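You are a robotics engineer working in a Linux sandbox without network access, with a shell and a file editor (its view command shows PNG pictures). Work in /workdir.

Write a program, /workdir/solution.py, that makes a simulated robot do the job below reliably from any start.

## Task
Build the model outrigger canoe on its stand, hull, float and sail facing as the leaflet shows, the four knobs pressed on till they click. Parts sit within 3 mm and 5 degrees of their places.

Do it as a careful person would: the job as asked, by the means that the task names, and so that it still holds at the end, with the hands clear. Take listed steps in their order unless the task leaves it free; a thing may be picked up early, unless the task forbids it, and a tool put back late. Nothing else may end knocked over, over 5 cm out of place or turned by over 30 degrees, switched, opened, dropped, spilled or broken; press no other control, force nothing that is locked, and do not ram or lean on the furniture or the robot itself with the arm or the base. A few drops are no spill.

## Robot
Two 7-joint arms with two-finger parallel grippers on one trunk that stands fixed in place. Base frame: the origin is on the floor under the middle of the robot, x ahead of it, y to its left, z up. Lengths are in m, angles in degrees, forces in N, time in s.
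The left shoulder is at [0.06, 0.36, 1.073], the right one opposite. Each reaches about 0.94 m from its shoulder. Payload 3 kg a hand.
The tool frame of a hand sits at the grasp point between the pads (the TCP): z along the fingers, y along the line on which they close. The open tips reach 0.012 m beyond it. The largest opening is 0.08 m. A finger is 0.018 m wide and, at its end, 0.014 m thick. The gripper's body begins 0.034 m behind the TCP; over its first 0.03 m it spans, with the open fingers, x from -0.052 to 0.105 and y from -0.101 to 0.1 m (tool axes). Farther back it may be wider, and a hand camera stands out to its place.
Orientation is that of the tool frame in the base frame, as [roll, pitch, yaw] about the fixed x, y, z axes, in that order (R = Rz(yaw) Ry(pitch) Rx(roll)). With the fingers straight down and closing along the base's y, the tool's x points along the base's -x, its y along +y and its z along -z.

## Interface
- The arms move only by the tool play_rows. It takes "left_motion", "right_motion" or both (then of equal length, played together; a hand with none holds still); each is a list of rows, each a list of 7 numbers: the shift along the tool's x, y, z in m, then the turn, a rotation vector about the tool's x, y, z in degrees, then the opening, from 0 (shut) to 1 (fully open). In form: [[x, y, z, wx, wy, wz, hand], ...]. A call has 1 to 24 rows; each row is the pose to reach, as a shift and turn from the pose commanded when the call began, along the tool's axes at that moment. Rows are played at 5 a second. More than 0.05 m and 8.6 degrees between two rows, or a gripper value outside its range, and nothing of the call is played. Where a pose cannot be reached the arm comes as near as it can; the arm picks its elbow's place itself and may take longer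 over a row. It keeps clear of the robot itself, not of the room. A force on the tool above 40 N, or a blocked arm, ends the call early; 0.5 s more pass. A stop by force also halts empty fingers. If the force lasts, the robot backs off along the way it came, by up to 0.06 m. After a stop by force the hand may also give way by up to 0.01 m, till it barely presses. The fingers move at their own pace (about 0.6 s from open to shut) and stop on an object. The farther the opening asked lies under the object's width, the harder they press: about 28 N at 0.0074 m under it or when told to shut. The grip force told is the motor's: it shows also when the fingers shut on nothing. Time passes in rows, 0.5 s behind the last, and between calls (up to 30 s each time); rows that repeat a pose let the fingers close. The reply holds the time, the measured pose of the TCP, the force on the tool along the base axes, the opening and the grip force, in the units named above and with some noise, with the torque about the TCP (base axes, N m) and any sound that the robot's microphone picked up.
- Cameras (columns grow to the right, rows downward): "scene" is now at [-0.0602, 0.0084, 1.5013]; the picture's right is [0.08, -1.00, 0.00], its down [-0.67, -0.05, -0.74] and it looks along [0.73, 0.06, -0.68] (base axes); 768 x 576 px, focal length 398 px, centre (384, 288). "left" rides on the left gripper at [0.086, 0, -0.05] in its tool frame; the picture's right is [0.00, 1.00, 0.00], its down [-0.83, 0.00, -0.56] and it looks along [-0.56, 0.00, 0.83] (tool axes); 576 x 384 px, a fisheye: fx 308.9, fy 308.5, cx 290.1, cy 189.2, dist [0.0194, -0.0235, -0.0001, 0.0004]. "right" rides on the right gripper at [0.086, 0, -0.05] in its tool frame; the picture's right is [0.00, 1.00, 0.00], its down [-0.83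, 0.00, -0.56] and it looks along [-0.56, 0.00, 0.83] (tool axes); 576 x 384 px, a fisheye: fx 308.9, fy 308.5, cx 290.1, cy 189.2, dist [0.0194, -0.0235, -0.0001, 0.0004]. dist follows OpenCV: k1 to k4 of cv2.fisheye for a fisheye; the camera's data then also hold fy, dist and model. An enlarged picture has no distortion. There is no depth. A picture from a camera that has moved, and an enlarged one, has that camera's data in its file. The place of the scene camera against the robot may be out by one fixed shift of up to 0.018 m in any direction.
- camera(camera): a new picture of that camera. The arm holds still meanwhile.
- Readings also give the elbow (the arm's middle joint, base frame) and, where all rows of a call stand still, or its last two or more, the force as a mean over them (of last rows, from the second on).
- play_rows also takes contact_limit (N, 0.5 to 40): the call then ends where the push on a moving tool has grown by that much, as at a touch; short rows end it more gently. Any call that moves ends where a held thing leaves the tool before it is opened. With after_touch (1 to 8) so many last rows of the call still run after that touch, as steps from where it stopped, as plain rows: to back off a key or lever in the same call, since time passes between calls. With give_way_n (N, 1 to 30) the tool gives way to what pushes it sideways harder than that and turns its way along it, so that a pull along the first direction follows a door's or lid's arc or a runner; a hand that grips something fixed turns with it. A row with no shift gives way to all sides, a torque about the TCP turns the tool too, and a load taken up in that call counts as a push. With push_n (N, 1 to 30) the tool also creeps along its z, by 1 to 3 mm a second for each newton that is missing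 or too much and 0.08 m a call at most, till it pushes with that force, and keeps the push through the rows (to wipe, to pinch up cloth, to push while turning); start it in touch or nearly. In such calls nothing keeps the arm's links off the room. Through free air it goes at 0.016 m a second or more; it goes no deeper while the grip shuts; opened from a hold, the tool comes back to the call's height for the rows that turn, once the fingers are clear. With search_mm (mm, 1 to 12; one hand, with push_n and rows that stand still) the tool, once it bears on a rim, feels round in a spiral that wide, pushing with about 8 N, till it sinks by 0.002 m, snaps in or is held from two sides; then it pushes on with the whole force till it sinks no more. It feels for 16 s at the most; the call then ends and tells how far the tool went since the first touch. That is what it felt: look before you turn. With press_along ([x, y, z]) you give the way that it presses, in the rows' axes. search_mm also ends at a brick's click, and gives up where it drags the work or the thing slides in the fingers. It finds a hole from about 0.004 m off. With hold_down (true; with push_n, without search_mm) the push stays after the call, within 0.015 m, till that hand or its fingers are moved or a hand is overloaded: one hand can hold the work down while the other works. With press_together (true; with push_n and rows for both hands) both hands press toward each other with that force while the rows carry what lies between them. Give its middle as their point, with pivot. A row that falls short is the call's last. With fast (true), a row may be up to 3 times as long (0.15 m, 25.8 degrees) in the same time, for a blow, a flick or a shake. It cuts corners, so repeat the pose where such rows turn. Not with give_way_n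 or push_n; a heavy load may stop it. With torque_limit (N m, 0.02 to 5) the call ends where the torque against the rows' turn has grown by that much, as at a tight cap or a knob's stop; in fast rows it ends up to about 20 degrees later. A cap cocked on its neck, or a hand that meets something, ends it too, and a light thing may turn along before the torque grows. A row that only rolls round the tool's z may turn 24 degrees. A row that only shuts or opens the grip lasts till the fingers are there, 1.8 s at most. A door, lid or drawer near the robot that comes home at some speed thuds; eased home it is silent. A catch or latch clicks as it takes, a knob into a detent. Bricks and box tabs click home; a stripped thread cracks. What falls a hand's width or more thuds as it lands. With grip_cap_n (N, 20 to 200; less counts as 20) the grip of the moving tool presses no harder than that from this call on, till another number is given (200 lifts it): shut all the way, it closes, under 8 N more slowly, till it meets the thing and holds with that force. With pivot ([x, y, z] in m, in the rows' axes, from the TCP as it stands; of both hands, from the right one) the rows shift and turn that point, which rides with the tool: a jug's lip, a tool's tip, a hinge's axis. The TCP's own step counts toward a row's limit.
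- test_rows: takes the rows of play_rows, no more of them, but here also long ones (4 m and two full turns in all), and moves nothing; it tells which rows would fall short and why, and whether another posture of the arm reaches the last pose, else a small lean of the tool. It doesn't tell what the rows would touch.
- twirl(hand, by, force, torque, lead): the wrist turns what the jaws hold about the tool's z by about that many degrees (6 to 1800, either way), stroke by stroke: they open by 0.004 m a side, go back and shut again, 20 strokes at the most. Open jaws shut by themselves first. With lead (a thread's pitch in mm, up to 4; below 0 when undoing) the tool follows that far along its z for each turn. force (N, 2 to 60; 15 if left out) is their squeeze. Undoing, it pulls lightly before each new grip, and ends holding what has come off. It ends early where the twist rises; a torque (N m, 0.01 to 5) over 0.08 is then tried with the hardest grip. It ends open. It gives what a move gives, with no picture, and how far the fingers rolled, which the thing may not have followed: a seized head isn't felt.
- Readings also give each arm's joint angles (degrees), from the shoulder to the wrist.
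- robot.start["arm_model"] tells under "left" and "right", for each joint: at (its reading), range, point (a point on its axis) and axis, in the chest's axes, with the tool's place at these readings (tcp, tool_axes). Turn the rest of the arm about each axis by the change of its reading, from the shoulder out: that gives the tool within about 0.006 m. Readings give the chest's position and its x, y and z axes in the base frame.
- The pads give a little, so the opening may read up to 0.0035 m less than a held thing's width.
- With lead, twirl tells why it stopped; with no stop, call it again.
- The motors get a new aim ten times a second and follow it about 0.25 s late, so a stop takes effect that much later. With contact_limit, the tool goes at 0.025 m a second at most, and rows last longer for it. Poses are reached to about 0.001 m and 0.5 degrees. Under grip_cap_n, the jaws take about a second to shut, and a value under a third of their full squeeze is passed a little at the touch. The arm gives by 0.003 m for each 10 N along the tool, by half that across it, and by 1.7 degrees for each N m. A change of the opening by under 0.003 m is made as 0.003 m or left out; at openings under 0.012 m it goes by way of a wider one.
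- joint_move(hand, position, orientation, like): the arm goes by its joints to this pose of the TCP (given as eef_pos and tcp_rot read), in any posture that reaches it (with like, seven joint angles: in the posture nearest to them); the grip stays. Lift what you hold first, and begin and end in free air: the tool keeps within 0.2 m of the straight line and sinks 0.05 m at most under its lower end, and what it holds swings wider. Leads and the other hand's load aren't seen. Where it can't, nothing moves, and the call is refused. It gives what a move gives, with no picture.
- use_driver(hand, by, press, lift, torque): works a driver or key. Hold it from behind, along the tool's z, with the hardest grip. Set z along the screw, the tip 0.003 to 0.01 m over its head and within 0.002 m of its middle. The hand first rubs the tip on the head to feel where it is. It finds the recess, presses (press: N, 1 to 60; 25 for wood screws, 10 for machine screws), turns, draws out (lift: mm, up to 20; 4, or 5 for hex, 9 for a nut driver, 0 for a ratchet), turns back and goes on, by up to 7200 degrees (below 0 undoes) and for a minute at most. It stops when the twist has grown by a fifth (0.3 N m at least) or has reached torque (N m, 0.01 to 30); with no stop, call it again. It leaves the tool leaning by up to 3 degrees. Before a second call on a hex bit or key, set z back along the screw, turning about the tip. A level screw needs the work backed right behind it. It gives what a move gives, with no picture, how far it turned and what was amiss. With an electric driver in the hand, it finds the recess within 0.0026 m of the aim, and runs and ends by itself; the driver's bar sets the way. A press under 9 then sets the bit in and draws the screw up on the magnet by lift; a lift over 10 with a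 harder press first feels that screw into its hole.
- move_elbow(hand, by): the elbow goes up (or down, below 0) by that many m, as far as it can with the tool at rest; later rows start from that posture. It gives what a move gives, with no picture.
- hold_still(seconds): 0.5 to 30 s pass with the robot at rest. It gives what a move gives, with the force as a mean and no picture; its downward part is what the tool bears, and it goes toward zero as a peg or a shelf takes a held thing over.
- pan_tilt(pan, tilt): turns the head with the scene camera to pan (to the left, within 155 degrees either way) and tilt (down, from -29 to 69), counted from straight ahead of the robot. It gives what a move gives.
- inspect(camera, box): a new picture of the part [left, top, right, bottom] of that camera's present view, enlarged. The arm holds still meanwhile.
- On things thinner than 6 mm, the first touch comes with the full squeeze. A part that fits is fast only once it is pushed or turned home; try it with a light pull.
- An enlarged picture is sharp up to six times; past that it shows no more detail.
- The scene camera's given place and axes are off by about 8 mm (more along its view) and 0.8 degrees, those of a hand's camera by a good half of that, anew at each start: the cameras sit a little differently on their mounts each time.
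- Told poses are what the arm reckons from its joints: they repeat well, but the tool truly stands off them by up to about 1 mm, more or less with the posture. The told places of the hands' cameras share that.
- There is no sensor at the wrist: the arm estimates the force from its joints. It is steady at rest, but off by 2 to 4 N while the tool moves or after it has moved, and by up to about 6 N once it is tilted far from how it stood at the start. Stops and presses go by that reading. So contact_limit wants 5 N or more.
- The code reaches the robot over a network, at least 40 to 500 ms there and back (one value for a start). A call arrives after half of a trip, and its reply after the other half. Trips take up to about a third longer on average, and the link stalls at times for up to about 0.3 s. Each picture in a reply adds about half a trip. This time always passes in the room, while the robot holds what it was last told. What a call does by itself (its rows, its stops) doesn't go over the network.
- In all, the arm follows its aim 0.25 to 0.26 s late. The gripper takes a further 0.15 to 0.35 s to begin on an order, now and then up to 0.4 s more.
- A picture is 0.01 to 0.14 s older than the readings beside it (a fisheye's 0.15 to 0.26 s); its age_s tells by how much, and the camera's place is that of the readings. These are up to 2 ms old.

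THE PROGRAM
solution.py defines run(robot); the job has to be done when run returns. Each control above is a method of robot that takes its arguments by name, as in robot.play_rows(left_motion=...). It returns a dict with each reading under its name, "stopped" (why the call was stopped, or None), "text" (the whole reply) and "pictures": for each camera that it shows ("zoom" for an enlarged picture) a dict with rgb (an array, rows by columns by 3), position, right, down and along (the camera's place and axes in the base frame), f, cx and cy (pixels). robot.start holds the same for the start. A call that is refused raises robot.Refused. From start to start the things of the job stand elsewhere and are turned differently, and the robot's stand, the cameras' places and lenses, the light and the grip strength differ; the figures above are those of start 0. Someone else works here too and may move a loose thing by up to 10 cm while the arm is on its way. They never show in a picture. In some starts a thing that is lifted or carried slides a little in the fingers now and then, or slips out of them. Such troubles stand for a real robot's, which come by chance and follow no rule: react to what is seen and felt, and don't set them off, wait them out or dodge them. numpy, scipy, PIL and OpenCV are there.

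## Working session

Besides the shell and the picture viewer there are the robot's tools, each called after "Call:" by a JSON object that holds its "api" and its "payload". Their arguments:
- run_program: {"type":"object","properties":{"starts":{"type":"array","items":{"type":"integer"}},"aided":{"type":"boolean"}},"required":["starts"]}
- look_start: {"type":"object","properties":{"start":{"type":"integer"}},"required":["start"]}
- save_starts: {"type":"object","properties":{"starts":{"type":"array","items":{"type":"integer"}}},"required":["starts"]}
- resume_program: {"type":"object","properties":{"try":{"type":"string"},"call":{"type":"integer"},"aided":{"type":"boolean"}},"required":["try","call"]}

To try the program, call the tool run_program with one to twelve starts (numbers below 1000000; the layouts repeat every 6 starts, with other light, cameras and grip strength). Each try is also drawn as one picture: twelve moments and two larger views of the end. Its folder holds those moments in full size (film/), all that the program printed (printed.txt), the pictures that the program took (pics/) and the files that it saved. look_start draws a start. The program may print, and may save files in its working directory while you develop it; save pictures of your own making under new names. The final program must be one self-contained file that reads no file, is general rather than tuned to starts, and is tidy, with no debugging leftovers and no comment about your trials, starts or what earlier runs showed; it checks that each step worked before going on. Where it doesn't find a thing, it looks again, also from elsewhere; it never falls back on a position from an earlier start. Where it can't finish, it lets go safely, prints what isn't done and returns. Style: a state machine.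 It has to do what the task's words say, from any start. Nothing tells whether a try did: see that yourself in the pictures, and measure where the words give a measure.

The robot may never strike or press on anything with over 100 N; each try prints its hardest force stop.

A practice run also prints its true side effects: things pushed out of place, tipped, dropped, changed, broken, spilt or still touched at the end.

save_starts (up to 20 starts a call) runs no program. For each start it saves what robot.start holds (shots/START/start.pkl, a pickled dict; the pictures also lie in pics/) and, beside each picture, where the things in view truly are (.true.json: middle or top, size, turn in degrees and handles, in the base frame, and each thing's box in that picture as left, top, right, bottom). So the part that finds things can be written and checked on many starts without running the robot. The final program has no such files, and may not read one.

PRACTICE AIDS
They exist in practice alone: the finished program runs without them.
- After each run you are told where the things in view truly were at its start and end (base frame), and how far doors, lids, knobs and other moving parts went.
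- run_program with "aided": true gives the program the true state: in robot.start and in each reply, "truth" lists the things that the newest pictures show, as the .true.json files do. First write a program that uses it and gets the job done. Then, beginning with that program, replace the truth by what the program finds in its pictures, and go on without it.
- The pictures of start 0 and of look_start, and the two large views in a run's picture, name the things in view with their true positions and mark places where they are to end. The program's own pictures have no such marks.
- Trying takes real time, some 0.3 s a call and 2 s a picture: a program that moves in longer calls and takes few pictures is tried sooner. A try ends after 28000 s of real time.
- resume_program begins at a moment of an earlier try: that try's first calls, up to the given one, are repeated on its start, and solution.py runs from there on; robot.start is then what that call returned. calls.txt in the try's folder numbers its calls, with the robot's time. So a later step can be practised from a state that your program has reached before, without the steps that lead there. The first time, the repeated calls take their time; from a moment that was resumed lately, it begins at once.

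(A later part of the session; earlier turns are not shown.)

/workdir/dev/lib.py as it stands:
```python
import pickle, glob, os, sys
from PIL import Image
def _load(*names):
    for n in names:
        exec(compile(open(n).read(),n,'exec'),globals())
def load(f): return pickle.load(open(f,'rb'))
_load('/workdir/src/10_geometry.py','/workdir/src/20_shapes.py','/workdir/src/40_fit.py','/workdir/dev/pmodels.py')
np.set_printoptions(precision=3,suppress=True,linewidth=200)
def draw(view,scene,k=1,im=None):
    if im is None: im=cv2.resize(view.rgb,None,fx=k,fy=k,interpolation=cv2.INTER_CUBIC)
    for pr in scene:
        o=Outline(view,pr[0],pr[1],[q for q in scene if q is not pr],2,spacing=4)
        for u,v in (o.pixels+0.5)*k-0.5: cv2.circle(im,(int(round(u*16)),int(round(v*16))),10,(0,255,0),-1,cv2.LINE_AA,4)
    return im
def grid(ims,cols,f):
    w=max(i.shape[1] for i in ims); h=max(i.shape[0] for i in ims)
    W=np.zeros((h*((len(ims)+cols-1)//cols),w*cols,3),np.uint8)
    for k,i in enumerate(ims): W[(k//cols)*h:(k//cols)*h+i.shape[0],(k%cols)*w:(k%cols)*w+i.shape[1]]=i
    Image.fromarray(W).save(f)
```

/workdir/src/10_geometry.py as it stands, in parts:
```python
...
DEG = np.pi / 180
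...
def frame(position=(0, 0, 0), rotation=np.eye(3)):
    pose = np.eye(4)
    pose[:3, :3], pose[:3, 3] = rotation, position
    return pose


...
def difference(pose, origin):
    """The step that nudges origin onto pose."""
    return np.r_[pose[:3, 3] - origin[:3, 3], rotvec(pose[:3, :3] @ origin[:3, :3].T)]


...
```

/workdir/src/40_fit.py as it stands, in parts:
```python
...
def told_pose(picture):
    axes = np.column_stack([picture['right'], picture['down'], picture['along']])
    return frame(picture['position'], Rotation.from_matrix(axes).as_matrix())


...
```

```bash
cd /workdir && cat dev/ba.py && python3 -c "
import pickle,numpy as np
s=pickle.load(open('dev/ba_state.pkl','rb')); print(s.keys()); print({k:round(float(v),2) for k,v in s['P'].items()})
" && cat shots/0/pics/*scene.true.json | head -c 3000; ls runs/008_start3 runs/007_start0
```

```text
import sys,time; sys.path.insert(0,'/workdir/dev')
from lib import *
import scipy.sparse as sp, scipy.sparse.linalg as spl
T=0.74
OBJ=[('stand',.804,.092,-93),('hull',.643,.061,-81),('float',.865,.28,0),('cover',.842,.444,35),('cover',.826,.35,163),('seat',.606,.308,-85),('seat',.707,.4,-92),
('boom',.788,-.093,-10),('boom',.809,-.151,2),('knob',.655,-.194,160),('knob',.641,-.245,145),('knob',.697,-.166,165),('knob',.706,-.224,162),('holder',.796,-.229,155)]
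files=[f for f in sorted(glob.glob('runs/007_start0/[lr]_*.pkl')) if not any(k in f for k in('fing','held','under','sailabove','sailS'))]
pics=[load(f) for f in files]; views=[View(p) for p in pics]; told=[v.pose.copy() for v in views]
hand=[0 if p['name'][0]=='l' else 1 for p in pics]
NOM=frame((0.086,0,-0.0507),np.c_[[0,1,0],[-.8273,0,-.5618],[-.5618,0,.8273]])
cov=Shape()
for e in(-1,1):
    cov.box((-13,13),sorted((e*38,e*58)),(-10,14),'x'); cov.box((-14,14),sorted((e*44,e*70)),(-36,-6),'x')
cov.box((-25,25),(-101,101),(-100,-32),'x'); cov.finish()
try: st=load('dev/ba_state.pkl')
except: st=dict(mount=[np.eye(4),np.eye(4)],corr=[np.zeros(6) for v in views],poses=[flat(x,y,T,a) for n,x,y,a in OBJ],P=dict(P0))
for k in P0: st['P'].setdefault(k,P0[k])
FIXED=set('st_L st_W h_x1 h_x2 h_x3 h_x4 h_x5 f_x1 f_x2 f_x3 f_x5 f_x6 f_x7 c_x0 c_x1 c_x2 c_x3 k_hole'.split())|{k for k in P0 if k[:3] in('pad','fin')}
def setviews():
    for v,t,h,c in zip(views,told,hand,st['corr']):
        v.pose=nudged(t,c)@st['mount'][h]
        v.covers=[(cov,t@inverse(NOM))]
def step(sig_mm,free_views,free_dims,free_poses=True):
    setviews(); P=st['P']; M=pmodels(P)
    names=[k for k in P0 if k not in FIXED] if free_dims else []
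    dL={}
    for j,k in enumerate(names):
        Q=dict(P); Q[k]+=0.01; M2=pmodels(Q)
        for n in M:
            d=(M2[n].lines[:,:6]-M[n].lines[:,:6])/0.01
            if np.abs(d).max()>1e-9: dL.setdefault(n,[]).append((j,d))
    scene=[(M[o[0]],p) for o,p in zip(OBJ,st['poses'])]
    nv,no=len(views),len(OBJ); iM,iV,iO,iZ=0,12,12+6*nv,12+6*nv+3*no; iD=iZ+1; N=iD+len(names)
    H=np.zeros((N,N)); g=np.zeros(N); res=[]
    for vi,v in enumerate(views):
        for oi,pr in enumerate(scene):
            c=carry(pr[1],pr[0].middle); d=(c-v.pose[:3,3])@v.pose[:3,2]
            if d<0.05 or d>0.42: continue
            ppm=v.f/d*MM; sig=max(sig_mm*ppm,0.7); 
            o=Outline(v,pr[0],pr[1],[q for q in scene if q is not pr],int(3*sig)+2)
            if len(o.line)<8: continue
            off,cl=o.peaks(); k=cl*np.exp(-0.5*(off/sig)**2); w=k.sum(1); r=(k*off).sum(1)/(w+1e-9); w=w/(w+0.15)*o.weight
            J=o.slopes(pr[1]); Jc=o.slopes(pr[1]).copy()
            pts=carry(pr[1],o.local); s=J[:,:3]
            Jv=-np.c_[s,np.cross(pts-told[vi][:3,3],s)]
            Rv=v.pose[:3,:3]; Jm=-np.c_[s@Rv,np.cross(pts-v.pose[:3,3],s)@Rv]
            cols=[np.arange(6)+6*hand[vi],iV+6*vi+np.arange(6),iO+3*oi+np.arange(3),[iZ]]; B=[Jm,Jv,J[:,[0,1,5]],J[:,2:3]]
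            sl=s@pr[1][:3,:3]
            for j,dd in dL.get(OBJ[oi][0],[]):
                dp=dd[o.line,:3]*(1-o.share[:,None])+dd[o.line,3:]*o.share[:,None]
                cols.append([iD+j]); B.append(np.sum(dp*sl,1,keepdims=True))
            cols=np.concatenate(cols); B=np.hstack(B); W=w/(max(0.25*ppm,1.0)**2+0.3*sig**2)
            H[np.ix_(cols,cols)]+=B.T@(B*W[:,None]); g[cols]+=B.T@(W*r); res.append((w.sum(),(w*(r/ppm)**2).sum(),o.weight.sum()))
    pri=np.zeros(N); x0=np.zeros(N)
    pri[:12]=np.tile([5e-3]*3+[.01]*3,2)
    pri[iV:iO]=np.tile([.6e-3]*3+[.1*DEG]*3,nv) if free_views else 1e-7; x0[iV:iO]=np.concatenate(st['corr'])
    pri[iO:iZ]=np.tile([.4e-3,.4e-3,.4*DEG],no) if free_poses else 1e-7
    x0[iO:iZ]=np.concatenate([[p[0,3]-o[1],p[1,3]-o[2],((yaw_of(p)-o[3]+180)%360-180)*DEG] for p,o in zip(st['poses'],OBJ)])
    pri[iZ]=2e-4; x0[iZ]=st['poses'][0][2,3]-T; pri[iD:]=1.0
    H+=np.diag(pri**-2); g-=x0*pri**-2; dx=np.linalg.solve(H,g)
    for h in(0,1): st['mount'][h]=st['mount'][h]@nudged(np.eye(4),dx[6*h:6*h+6])
    for i in range(nv): st['corr'][i]=st['corr'][i]+dx[iV+6*i:iV+6*i+6]
    for i in range(no): a=dx[iO+3*i:iO+3*i+3]; st['poses'][i]=nudged(st['poses'][i],np.array([a[0],a[1],dx[iZ],0,0,a[2]]))
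    for j,k in enumerate(names): P[k]+=dx[iD+j]
    res=np.sum(res,0); print(sig_mm,'rms %.3f inl %.2f'%(np.sqrt(res[1]/res[0]),res[0]/res[2]),[difference(m,np.eye(4))*[1e3,1e3,1e3,57.3,57.3,57.3] for m in st['mount']],flush=True)
def save(): pickle.dump(st,open('dev/ba_state.pkl','wb'))
def show(names,f='pics/m.png',cols=3):
    setviews(); M=pmodels(st['P']); scene=[(M[o[0]],p) for o,p in zip(OBJ,st['poses'])]
    grid([draw(v,scene) for n in names for v,p in zip(views,pics) if p['name']==n],cols,f)
dict_keys(['mount', 'corr', 'poses', 'P'])
{'st_h': 16.03, 'st_top': 21.63, 'st_L': 260.0, 'st_W': 160.0, 'hc_y': 45.76, 'hc_l': 103.24, 'hc_w': 24.06, 'hc_ol': 112.02, 'hc_ow': 34.56, 'fc_y': -50.22, 'fc_l': 82.99, 'fc_w': 21.72, 'fc_ol': 91.97, 'fc_ow': 32.67, 'h_deck': 45.52, 'h_w': 24.2, 'h_x1': 100.0, 'h_x2': 125.0, 'h_w2': 22.01, 'h_x3': 145.0, 'h_w3': 17.45, 'h_x4': 165.0, 'h_w4': 11.63, 'h_x5': 185.0, 'h_w5': 4.19, 'h_bot': 7.02, 'h_b2': 9.62, 'h_b3': 13.56, 'h_b4': 21.92, 'h_b5': 35.41, 'h_e': 0.62, 'hk_l': 99.61, 'hk_w': 21.35, 'peg_x': 122.26, 'peg_l': 19.9, 'peg_w': 8.07, 'peg_top': 56.37, 'pin_x': 58.07, 'pin_r': 3.06, 'pin_top': 63.81, 'pin_z1': 62.1, 'pin_r2': 1.74, 'in_w': 31.77, 'sp0': 75.75, 'sp1': 94.53, 'hold': 50.46, 'ms0': 8.05, 'ms1': 40.06, 'ms_x': 24.04, 'ms_w': 10.74, 'f_r': 12.11, 'f_z': 18.98, 'f_rz': 12.01, 'f_x1': -70.0, 'f_x2': -90.0, 'f_r2': 11.26, 'f_x3': -110.0, 'f_r3': 7.41, 'f_x4': -122.58, 'f_r4': 3.5, 'f_x5': 70.0, 'f_x6': 90.0, 'f_r6': 11.01, 'f_z6': 21.26, 'f_x7': 110.0, 'f_r7': 7.39, 'f_z7': 29.31, 'f_x8': 125.44, 'f_r8': 3.28, 'f_z8': 39.04, 'fk_l': 79.78, 'fk_w': 19.37, 'fp_r': 6.01, 'fp_top': 46.03, 'fpin_x': 58.23, 'fpin_top': 64.17, 'fpin_z1': 61.89, 'c_h': 11.35, 'c_x0': -48.0, 'c_w0': 20.92, 'c_x1': -36.0, 'c_w1': 20.55, 'c_x2':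 -15.0, 'c_w2': 18.04, 'c_x3': 10.0, 'c_w3': 12.36, 'c_x4': 34.16, 'c_w4': 5.03, 'cs_x': -26.0, 'cs_l': 21.19, 'cs_w': 8.94, 'pr_w': 7.74, 'pr_x0': 13.11, 'pr_x1': 28.52, 'pr_z1': 21.51, 'pr_x2': 35.65, 'pr_z2': 40.84, 'pr_x3': 42.74, 'pr_z3': 46.13, 'pr_x4': 48.3, 'pr_z4': 39.69, 'pr_x5': 44.85, 'pr_z5': 20.02, 'pr_x6': 33.87, 'pr_z6': 1.9, 's_l': 47.58, 's_w': 21.66, 's_top': 18.23, 's_z': 10.26, 'sp_l': 30.69, 'sp_w': 17.56, 'b_l': 145.21, 'b_w': 13.93, 'b_h': 9.54, 'b_x': 47.7, 'b_r': 3.74, 'k_r': 7.99, 'k_z': 11.71, 'k_top': 14.85, 'k_r2': 5.07, 'k_hole': 3.0, 'm_L': 69.54, 'm_h': 6.35, 'm_l': 50.05, 'm_top': 32.01, 'm_s': 11.12, 'pad_x': 9.0, 'pad_t': 8.5, 'pad_z0': -6.0, 'pad_z1': 12.0, 'fin_t': 14.0, 'fin_z0': -6.0, 'fin_z1': 11.5, 'fin_x': 8.8}
{"time_s": 0.0, "things": [{"name": "canoe stand", "centre": [0.804, 0.092, 0.751], "size": [0.26, 0.16, 0.023], "yaw": -93.0, "tilt": 0, "foot_top_z": [0.74, 0.763], "box": [334, 263, 430, 308]}, {"name": "canoe hull", "centre": [0.643, 0.061, 0.772], "size": [0.37, 0.048, 0.064], "yaw": -81.0, "tilt": 0, "foot_top_z": [0.74, 0.804], "box": [317, 307, 462, 332]}, {"name": "outrigger float", "centre": [0.865, 0.28, 0.772], "size": [0.25, 0.024, 0.064], "yaw": 0.0, "tilt": 0, "foot_top_z": [0.74, 0.804], "box": [314, 237, 332, 294]}, {"name": "canoe sail", "centre": [0.852, -0.254, 0.859], "size": [0.129, 0.012, 0.225], "yaw": 155.0, "tilt": 2, "foot_top_z": [0.745, 0.973], "box": [495, 210, 524, 287]}, {"name": "deck cover", "centre": [0.826, 0.35, 0.763], "size": [0.096, 0.042, 0.047], "yaw": 163.0, "tilt": 0, "foot_top_z": [0.74, 0.787], "box": [287, 265, 313, 286]}, {"name": "canoe seat", "centre": [0.606, 0.308, 0.749], "size": [0.022, 0.048, 0.019], "yaw": -85.0, "tilt": 0, "foot_top_z": [0.74, 0.759], "box": [288, 322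, 299, 338]}, {"name": "cross boom", "centre": [0.788, -0.093, 0.745], "size": [0.145, 0.014, 0.01], "yaw": -10.0, "tilt": 0, "foot_top_z": [0.74, 0.75], "box": [441, 275, 453, 308]}, {"name": "deck cover", "centre": [0.842, 0.444, 0.763], "size": [0.096, 0.042, 0.047], "yaw": 35.0, "tilt": 0, "foot_top_z": [0.74, 0.787], "box": [261, 254, 282, 284]}, {"name": "canoe seat", "centre": [0.707, 0.4, 0.749], "size": [0.022, 0.048, 0.019], "yaw": -92.0, "tilt": 0, "foot_top_z": [0.74, 0.759], "box": [264, 294, 277, 309]}, {"name": "cross boom", "centre": [0.809, -0.151, 0.745], "size": [0.145, 0.014, 0.01], "yaw": 2.0, "tilt": 0, "foot_top_z": [0.74, 0.75], "box": [462, 272, 473, 308]}, {"name": "boom knob", "centre": [0.655, -0.194, 0.747], "size": [0.016, 0.016, 0.015], "yaw": 160.0, "tilt": 0, "foot_top_z": [0.74, 0.755], "box": [485, 325, 492, 333]}, {"name": "boom knob", "centre": [0.641, -0.245, 0.747], "size": [0.016, 0.016, 0.015], "yaw": 145.0, "tilt": 0, "foot_top_z": [0.74, 0.755], "box": [506, 330, 513, 338]}, {"name": "boom knob", "centre": [0.697, -0.166, 0.747], "size": [0.016, 0.016, 0.015], "yaw": 165.0, "tilt": 0, "foot_top_z": [0.74, 0.755], "box": [473, 313, 479, 320]}, {"name": "boom knob", "centre": [0.706, -0.224, 0.747], "size": [0.016, 0.016, 0.015], "yaw": 162.0, "tilt": 0, "foot_top_z": [0.74, 0.755], "box": [494, 312, 501, 319]}, {"name": "mast holder", "centre": [0.796, -0.229, 0.756], "size": [0.07, 0.07, 0.033], "yaw": 155.0, "tilt": 0, "foot_top_z": [0.74, 0.773], "box": [479, 278, 511, 305]}, {"name": "leaflet", "centre": [1.037, 0.025, 0.873], "size": [0.42, 0.193, 0.265], "yaw": -88.0, "tilt": 0, "foot_top_z": [0.74, 1.005], "box": [343, 159, 482, 260]}]}runs/007_start0:
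calls.txt
film
film.png
l_coverS0.pkl
l_coverS0.png
l_coverS1.pkl
l_coverS1.png
l_coverS2.pkl
l_coverS2.png
l_coverS3.pkl
l_coverS3.png
l_coverT.pkl
l_coverT.png
l_fing0.pkl
l_fing0.png
l_fing100.pkl
l_fing100.png
l_fing25.pkl
l_fing25.png
l_fing60.pkl
l_fing60.png
l_floatE.pkl
l_floatE.png
l_floatS0.pkl
l_floatS0.png
l_floatS1.pkl
l_floatS1.png
l_floatS2.pkl
l_floatS2.png
l_floatT.pkl
l_floatT.png
l_hullB.pkl
l_hullB.png
l_hullE0.pkl
l_hullE0.png
l_hullE1.pkl
l_hullE1.png
l_hullS0.pkl
l_hullS0.png
l_hullS1.pkl
l_hullS1.png
l_hullS2.pkl
l_hullS2.png
l_hullS3.pkl
l_hullS3.png
l_hullT0.pkl
l_hullT0.png
l_hullT1.pkl
l_hullT1.png
l_hullT2.pkl
l_hullT2.png
l_hullT3.pkl
l_hullT3.png
l_knobunder.pkl
l_knobunder.png
l_sailS.pkl
l_sailS.png
l_seatS0.pkl
l_seatS0.png
l_seatS1.pkl
l_seatS1.png
l_seatS2.pkl
l_seatS2.png
l_seatT.pkl
l_seatT.png
l_standS0.pkl
l_standS0.png
l_standS1.pkl
l_standS1.png
l_standS2.pkl
l_standS2.png
l_standT.pkl
l_standT.png
l_standT1.pkl
l_standT1.png
l_standT2.pkl
l_standT2.png
pics
printed.txt
r_boomS0.pkl
r_boomS0.png
r_boomS1.pkl
r_boomS1.png
r_boomT.pkl
r_boomT.png
r_fing0.pkl
r_fing0.png
r_fing100.pkl
r_fing100.png
r_fing25.pkl
r_fing25.png
r_fing60.pkl
r_fing60.png
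r_heldknob.pkl
r_heldknob.png
r_holder.pkl
r_holder.png
r_hullS0.pkl
r_hullS0.png
r_hullS1.pkl
r_hullS1.png
r_hullT.pkl
r_hullT.png
r_knobS0.pkl
r_knobS0.png
r_knobS1.pkl
r_knobS1.png
r_knobT.pkl
r_knobT.png
r_sailabove.pkl
r_sailabove.png
r_standT.pkl
r_standT.png
s_sail.pkl
s_sail.png
solution.py

runs/008_start3:
calls.txt
film
film.png
l_f100.pkl
l_f100.png
l_f25.pkl
l_f25.png
pics
printed.txt
r_f100.pkl
r_f100.png
r_f25.pkl
r_f25.png
sA.pkl
sA.png
sL.pkl
sL.png
sR.pkl
sR.png
scene.pkl
scene.png
solution.py
```

View /workdir/runs/008_start3/sA.png

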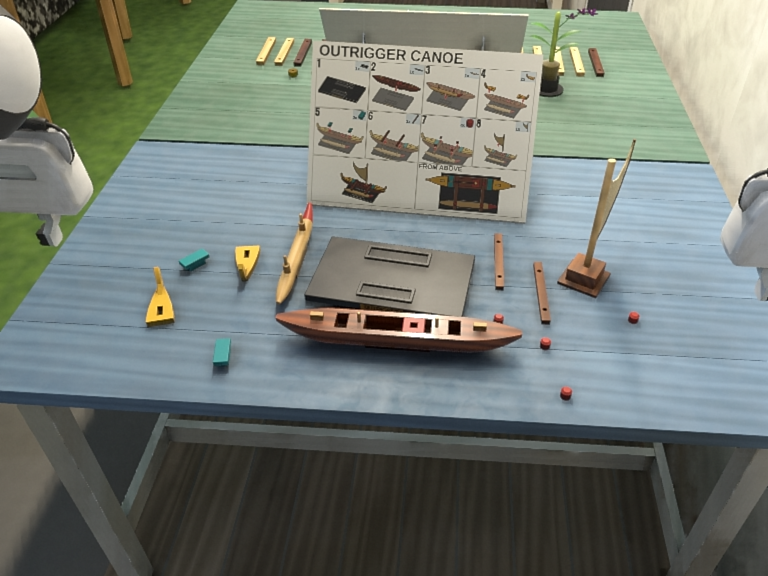

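```bash
cd /workdir && cat > /tmp/a.py <<'E'
import sys; sys.path.insert(0,'/workdir/dev')
from lib import *
ims=[]
for s in (0,3,4,9):
    for n in ('l_f100','r_f100','r_f25'):
        p=load(f'runs/008_start{s}/{n}.pkl'); ims.append(cv2.resize(p['rgb'],(480,int(480*p['rgb'].shape[0]/p['rgb'].shape[1]))))
        if s==0: print(p['rgb'].shape,p['f'],p['cx'],p['cy'],p['read'].keys())
grid(ims,3,'pics/m.png')
for f in sorted(glob.glob('runs/008_start[0-3]/?_f100.pkl'))+sorted(glob.glob('runs/007_start0/?_hull[ST]?.pkl')):
    p=load(f); h='left' if p['name'][0]=='l' else 'right'; r=p['read']
    T=frame(r[h+'_eef_pos'],Rotation.from_euler('xyz',r[h+'_tcp_rot'],degrees=True).as_matrix())
    NOM=frame((0.086,0,-0.0507),np.c_[[0,1,0],[-.8273,0,-.5618],[-.5618,0,.8273]])
    d=difference(told_pose(p),T@NOM); print(f[5:],d[:3]*1e3,d[3:]/DEG,(T[:3,:3].T@d[:3])*1e3)
E
python3 /tmp/a.py
```

```text
(576, 576, 3) 316.6 288.0 128.9 dict_keys(['stopped', 'text', 'time_s', 'left_eef_pos', 'left_tcp_rot', 'left_ft_force', 'left_torque', 'left_grip_width', 'left_grip_force', 'left_joint angles', 'left_elbow', 'right_eef_pos', 'right_tcp_rot', 'right_ft_force', 'right_torque', 'right_grip_width', 'right_grip_force', 'right_joint angles', 'right_elbow', 'chest position', 'chest axes', 'head pan, tilt'])
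(576, 576, 3) 316.6 288.0 128.9 dict_keys(['stopped', 'text', 'time_s', 'left_eef_pos', 'left_tcp_rot', 'left_ft_force', 'left_mean force', 'left_torque', 'left_grip_width', 'left_grip_force', 'left_joint angles', 'left_elbow', 'right_eef_pos', 'right_tcp_rot', 'right_ft_force', 'right_mean force', 'right_torque', 'right_grip_width', 'right_grip_force', 'right_joint angles', 'right_elbow', "left joints allow a turn about the tool's z of", 'chest position', 'chest axes', 'head pan, tilt'])
(576, 576, 3) 550.5 288.0 39.6 dict_keys(['stopped', 'text', 'time_s', 'left_eef_pos', 'left_tcp_rot', 'left_ft_force', 'left_mean force', 'left_torque', 'left_grip_width', 'left_grip_force', 'left_joint angles', 'left_elbow', 'right_eef_pos', 'right_tcp_rot', 'right_ft_force', 'right_mean force', 'right_torque', 'right_grip_width', 'right_grip_force', 'right_joint angles', 'right_elbow', "right joints allow a turn about the tool's z of", 'chest position', 'chest axes', 'head pan, tilt'])
008_start0/l_f100.pkl [-0.2  1.7 -0.1] [-0.034 -0.008 -0.082] [0.2 1.7 0.1]
008_start0/r_f100.pkl [ 0.8  -0.95  0.5 ] [-0.023  0.008 -0.117] [-0.798 -0.951 -0.5  ]
008_start1/l_f100.pkl [ 0.7  1.  -0.4] [ 0.029 -0.008  0.047] [-0.7  1.   0.4]
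008_start1/r_f100.pkl [ 0.1 -0.9  0.3] [ 0.063  0.033 -0.022] [-0.1 -0.9 -0.3]
008_start2/l_f100.pkl [ 0.711  1.6   -0.25 ] [-0.042 -0.033  0.005] [-0.712  1.6    0.249]
008_start2/r_f100.pkl [-0.  -1.   0.3] [ 0.005 -0.054  0.026] [ 0.  -1.  -0.3]
008_start3/l_f100.pkl [ 0.7   0.65 -0.2 ] [0.053 0.005 0.082] [-0.699  0.651  0.2  ]
008_start3/r_f100.pkl [-0.3 -1.   0.3] [0.061 0.046 0.046] [ 0.3 -1.  -0.3]
007_start0/l_hullS0.pkl [0.088 1.772 0.683] [-0.056  0.005 -0.122] [-0.649  1.734 -0.434]
007_start0/l_hullS1.pkl [-0.671  1.619 -0.517] [-0.026  0.032 -0.089] [0.608 1.703 0.264]
007_start0/l_hullS2.pkl [ 0.366  1.961 -0.491] [ 0.121  0.1   -0.045] [-0.363  1.877  0.752]
007_start0/l_hullS3.pkl [-0.185  2.003 -0.617] [-0.022  0.018 -0.176] [0.175 2.008 0.606]
007_start0/l_hullT0.pkl [ 0.63   1.74  -0.372] [-0.045  0.223  0.007] [ 0.526 -1.619  0.815]
007_start0/l_hullT1.pkl [ 0.477  1.655 -0.92 ] [-0.013  0.158 -0.166] [ 0.083 -1.556  1.177]
007_start0/l_hullT2.pkl [ 0.85   1.933 -1.498] [-0.027  0.163 -0.044] [ 0.108 -1.774  1.882]
007_start0/l_hullT3.pkl [0.459 1.93  0.177] [-0.042  0.053 -0.121] [ 0.72  -1.837  0.272]
007_start0/r_hullS0.pkl [ 0.742 -0.917  0.015] [-0.023  0.032  0.011] [ 0.392 -1.101 -0.164]
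007_start0/r_hullS1.pkl [-0.317 -1.247  0.031] [-0.018  0.037 -0.011] [ 0.445 -1.182 -0.25 ]
```

View /workdir/pics/m.png

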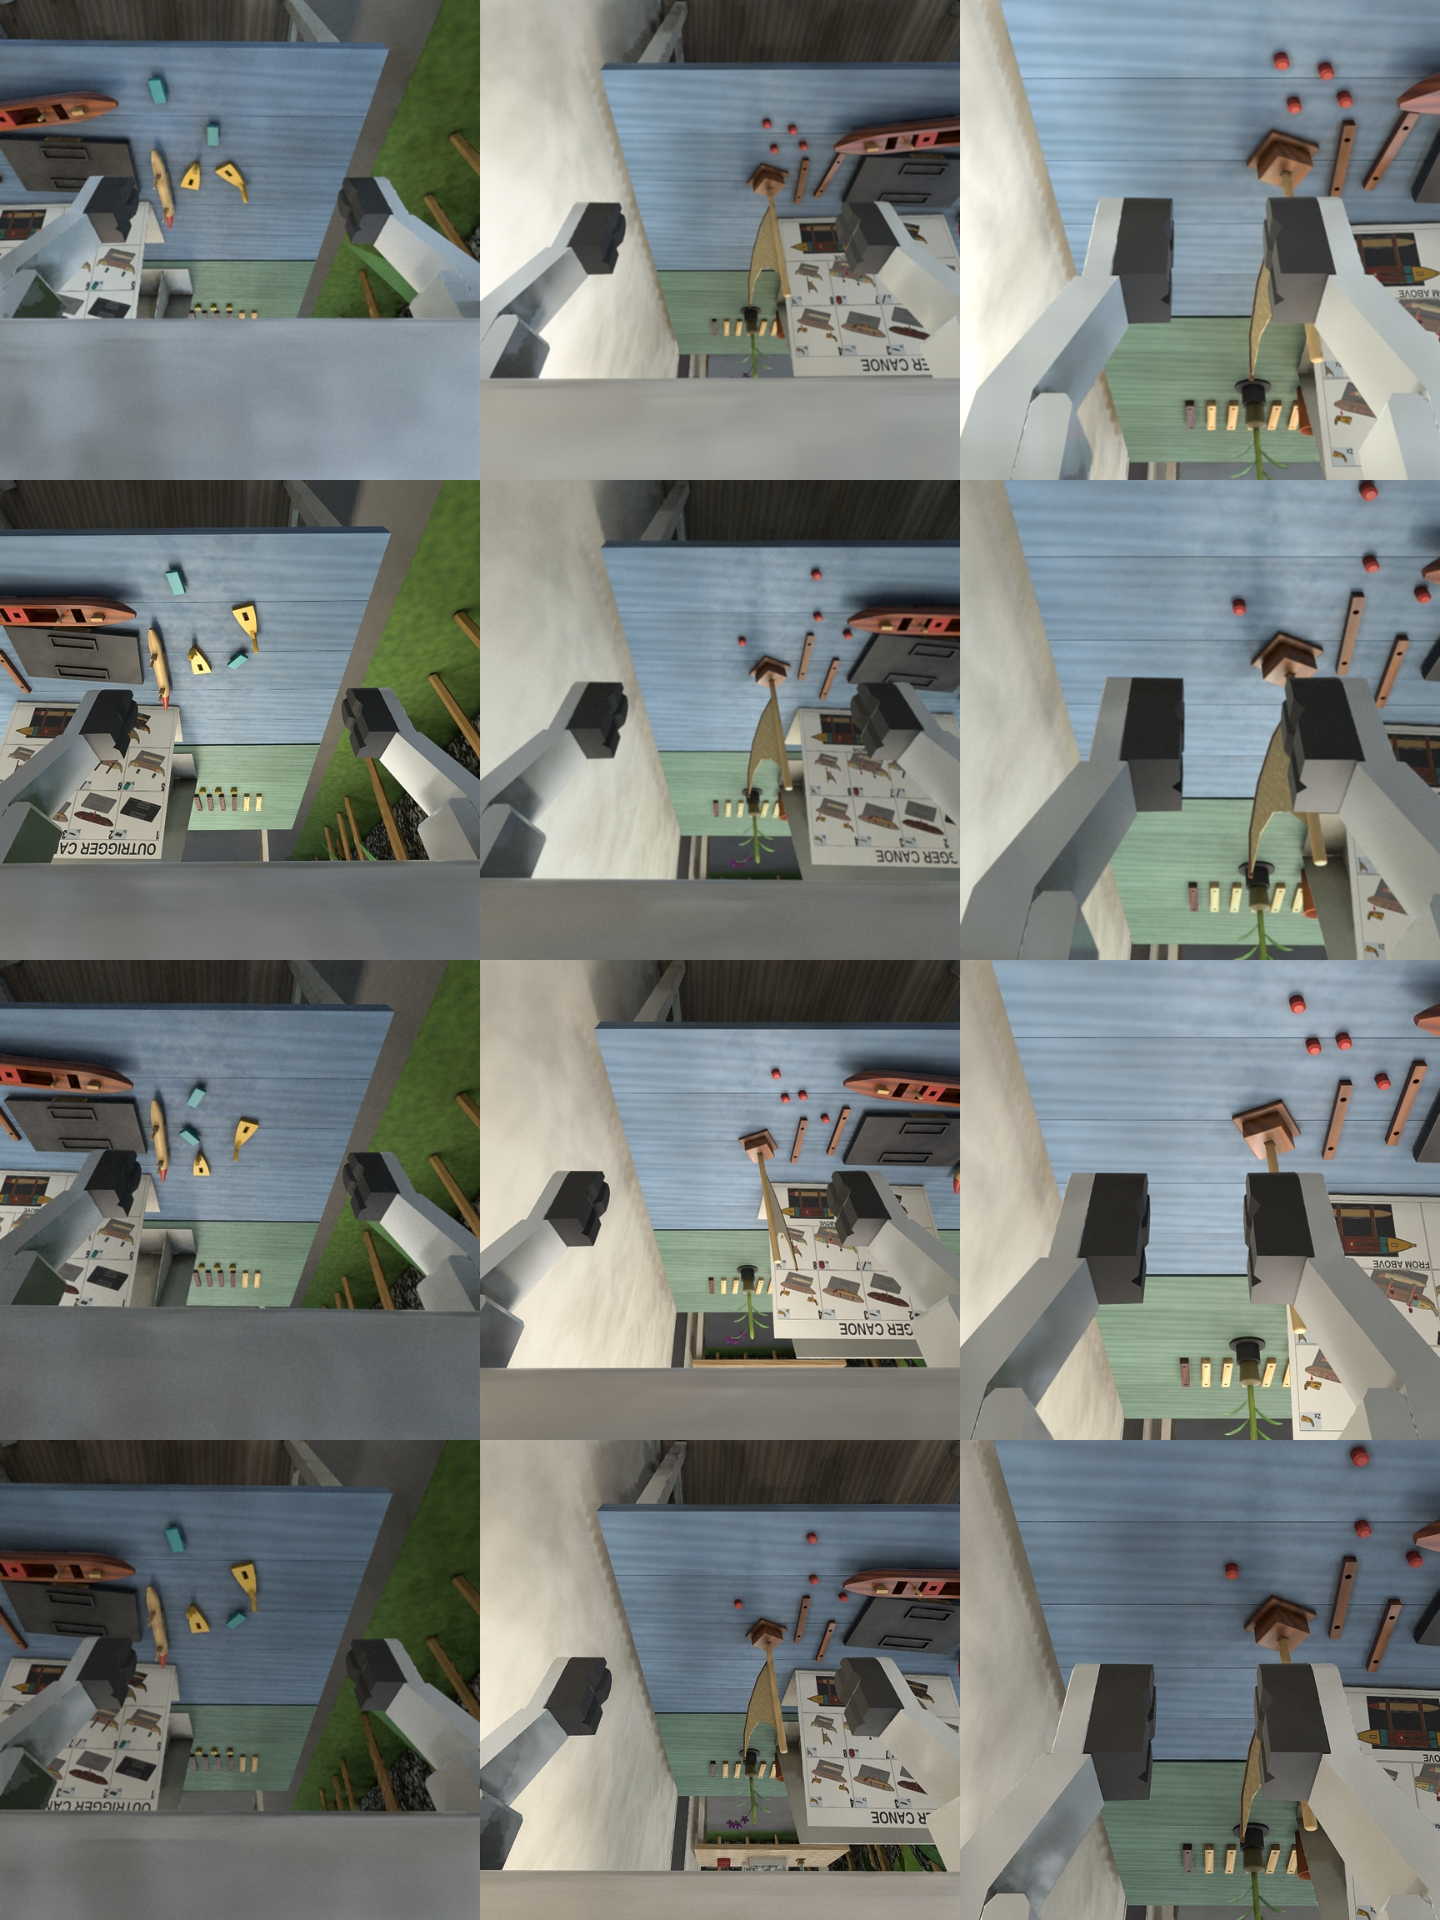

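```bash
cd /workdir && cat > /tmp/a.py <<'E'
import sys; sys.path.insert(0,'/workdir/dev')
from lib import *
ims=[]
for s,n,b in ((4,'r_f25',(0,230,576,576)),(0,'l_f25',(0,190,576,536))):
    p=load(f'runs/008_start{s}/{n}.pkl'); im=p['rgb'][b[1]:b[3],b[0]:b[2]]
    im=(255*(im/255.)**0.7).astype(np.uint8)
    ims.append(cv2.resize(im,None,fx=2,fy=2,interpolation=cv2.INTER_CUBIC))
grid(ims,1,'pics/m.png')
E
python3 /tmp/a.py
```

```text
(no output)
```

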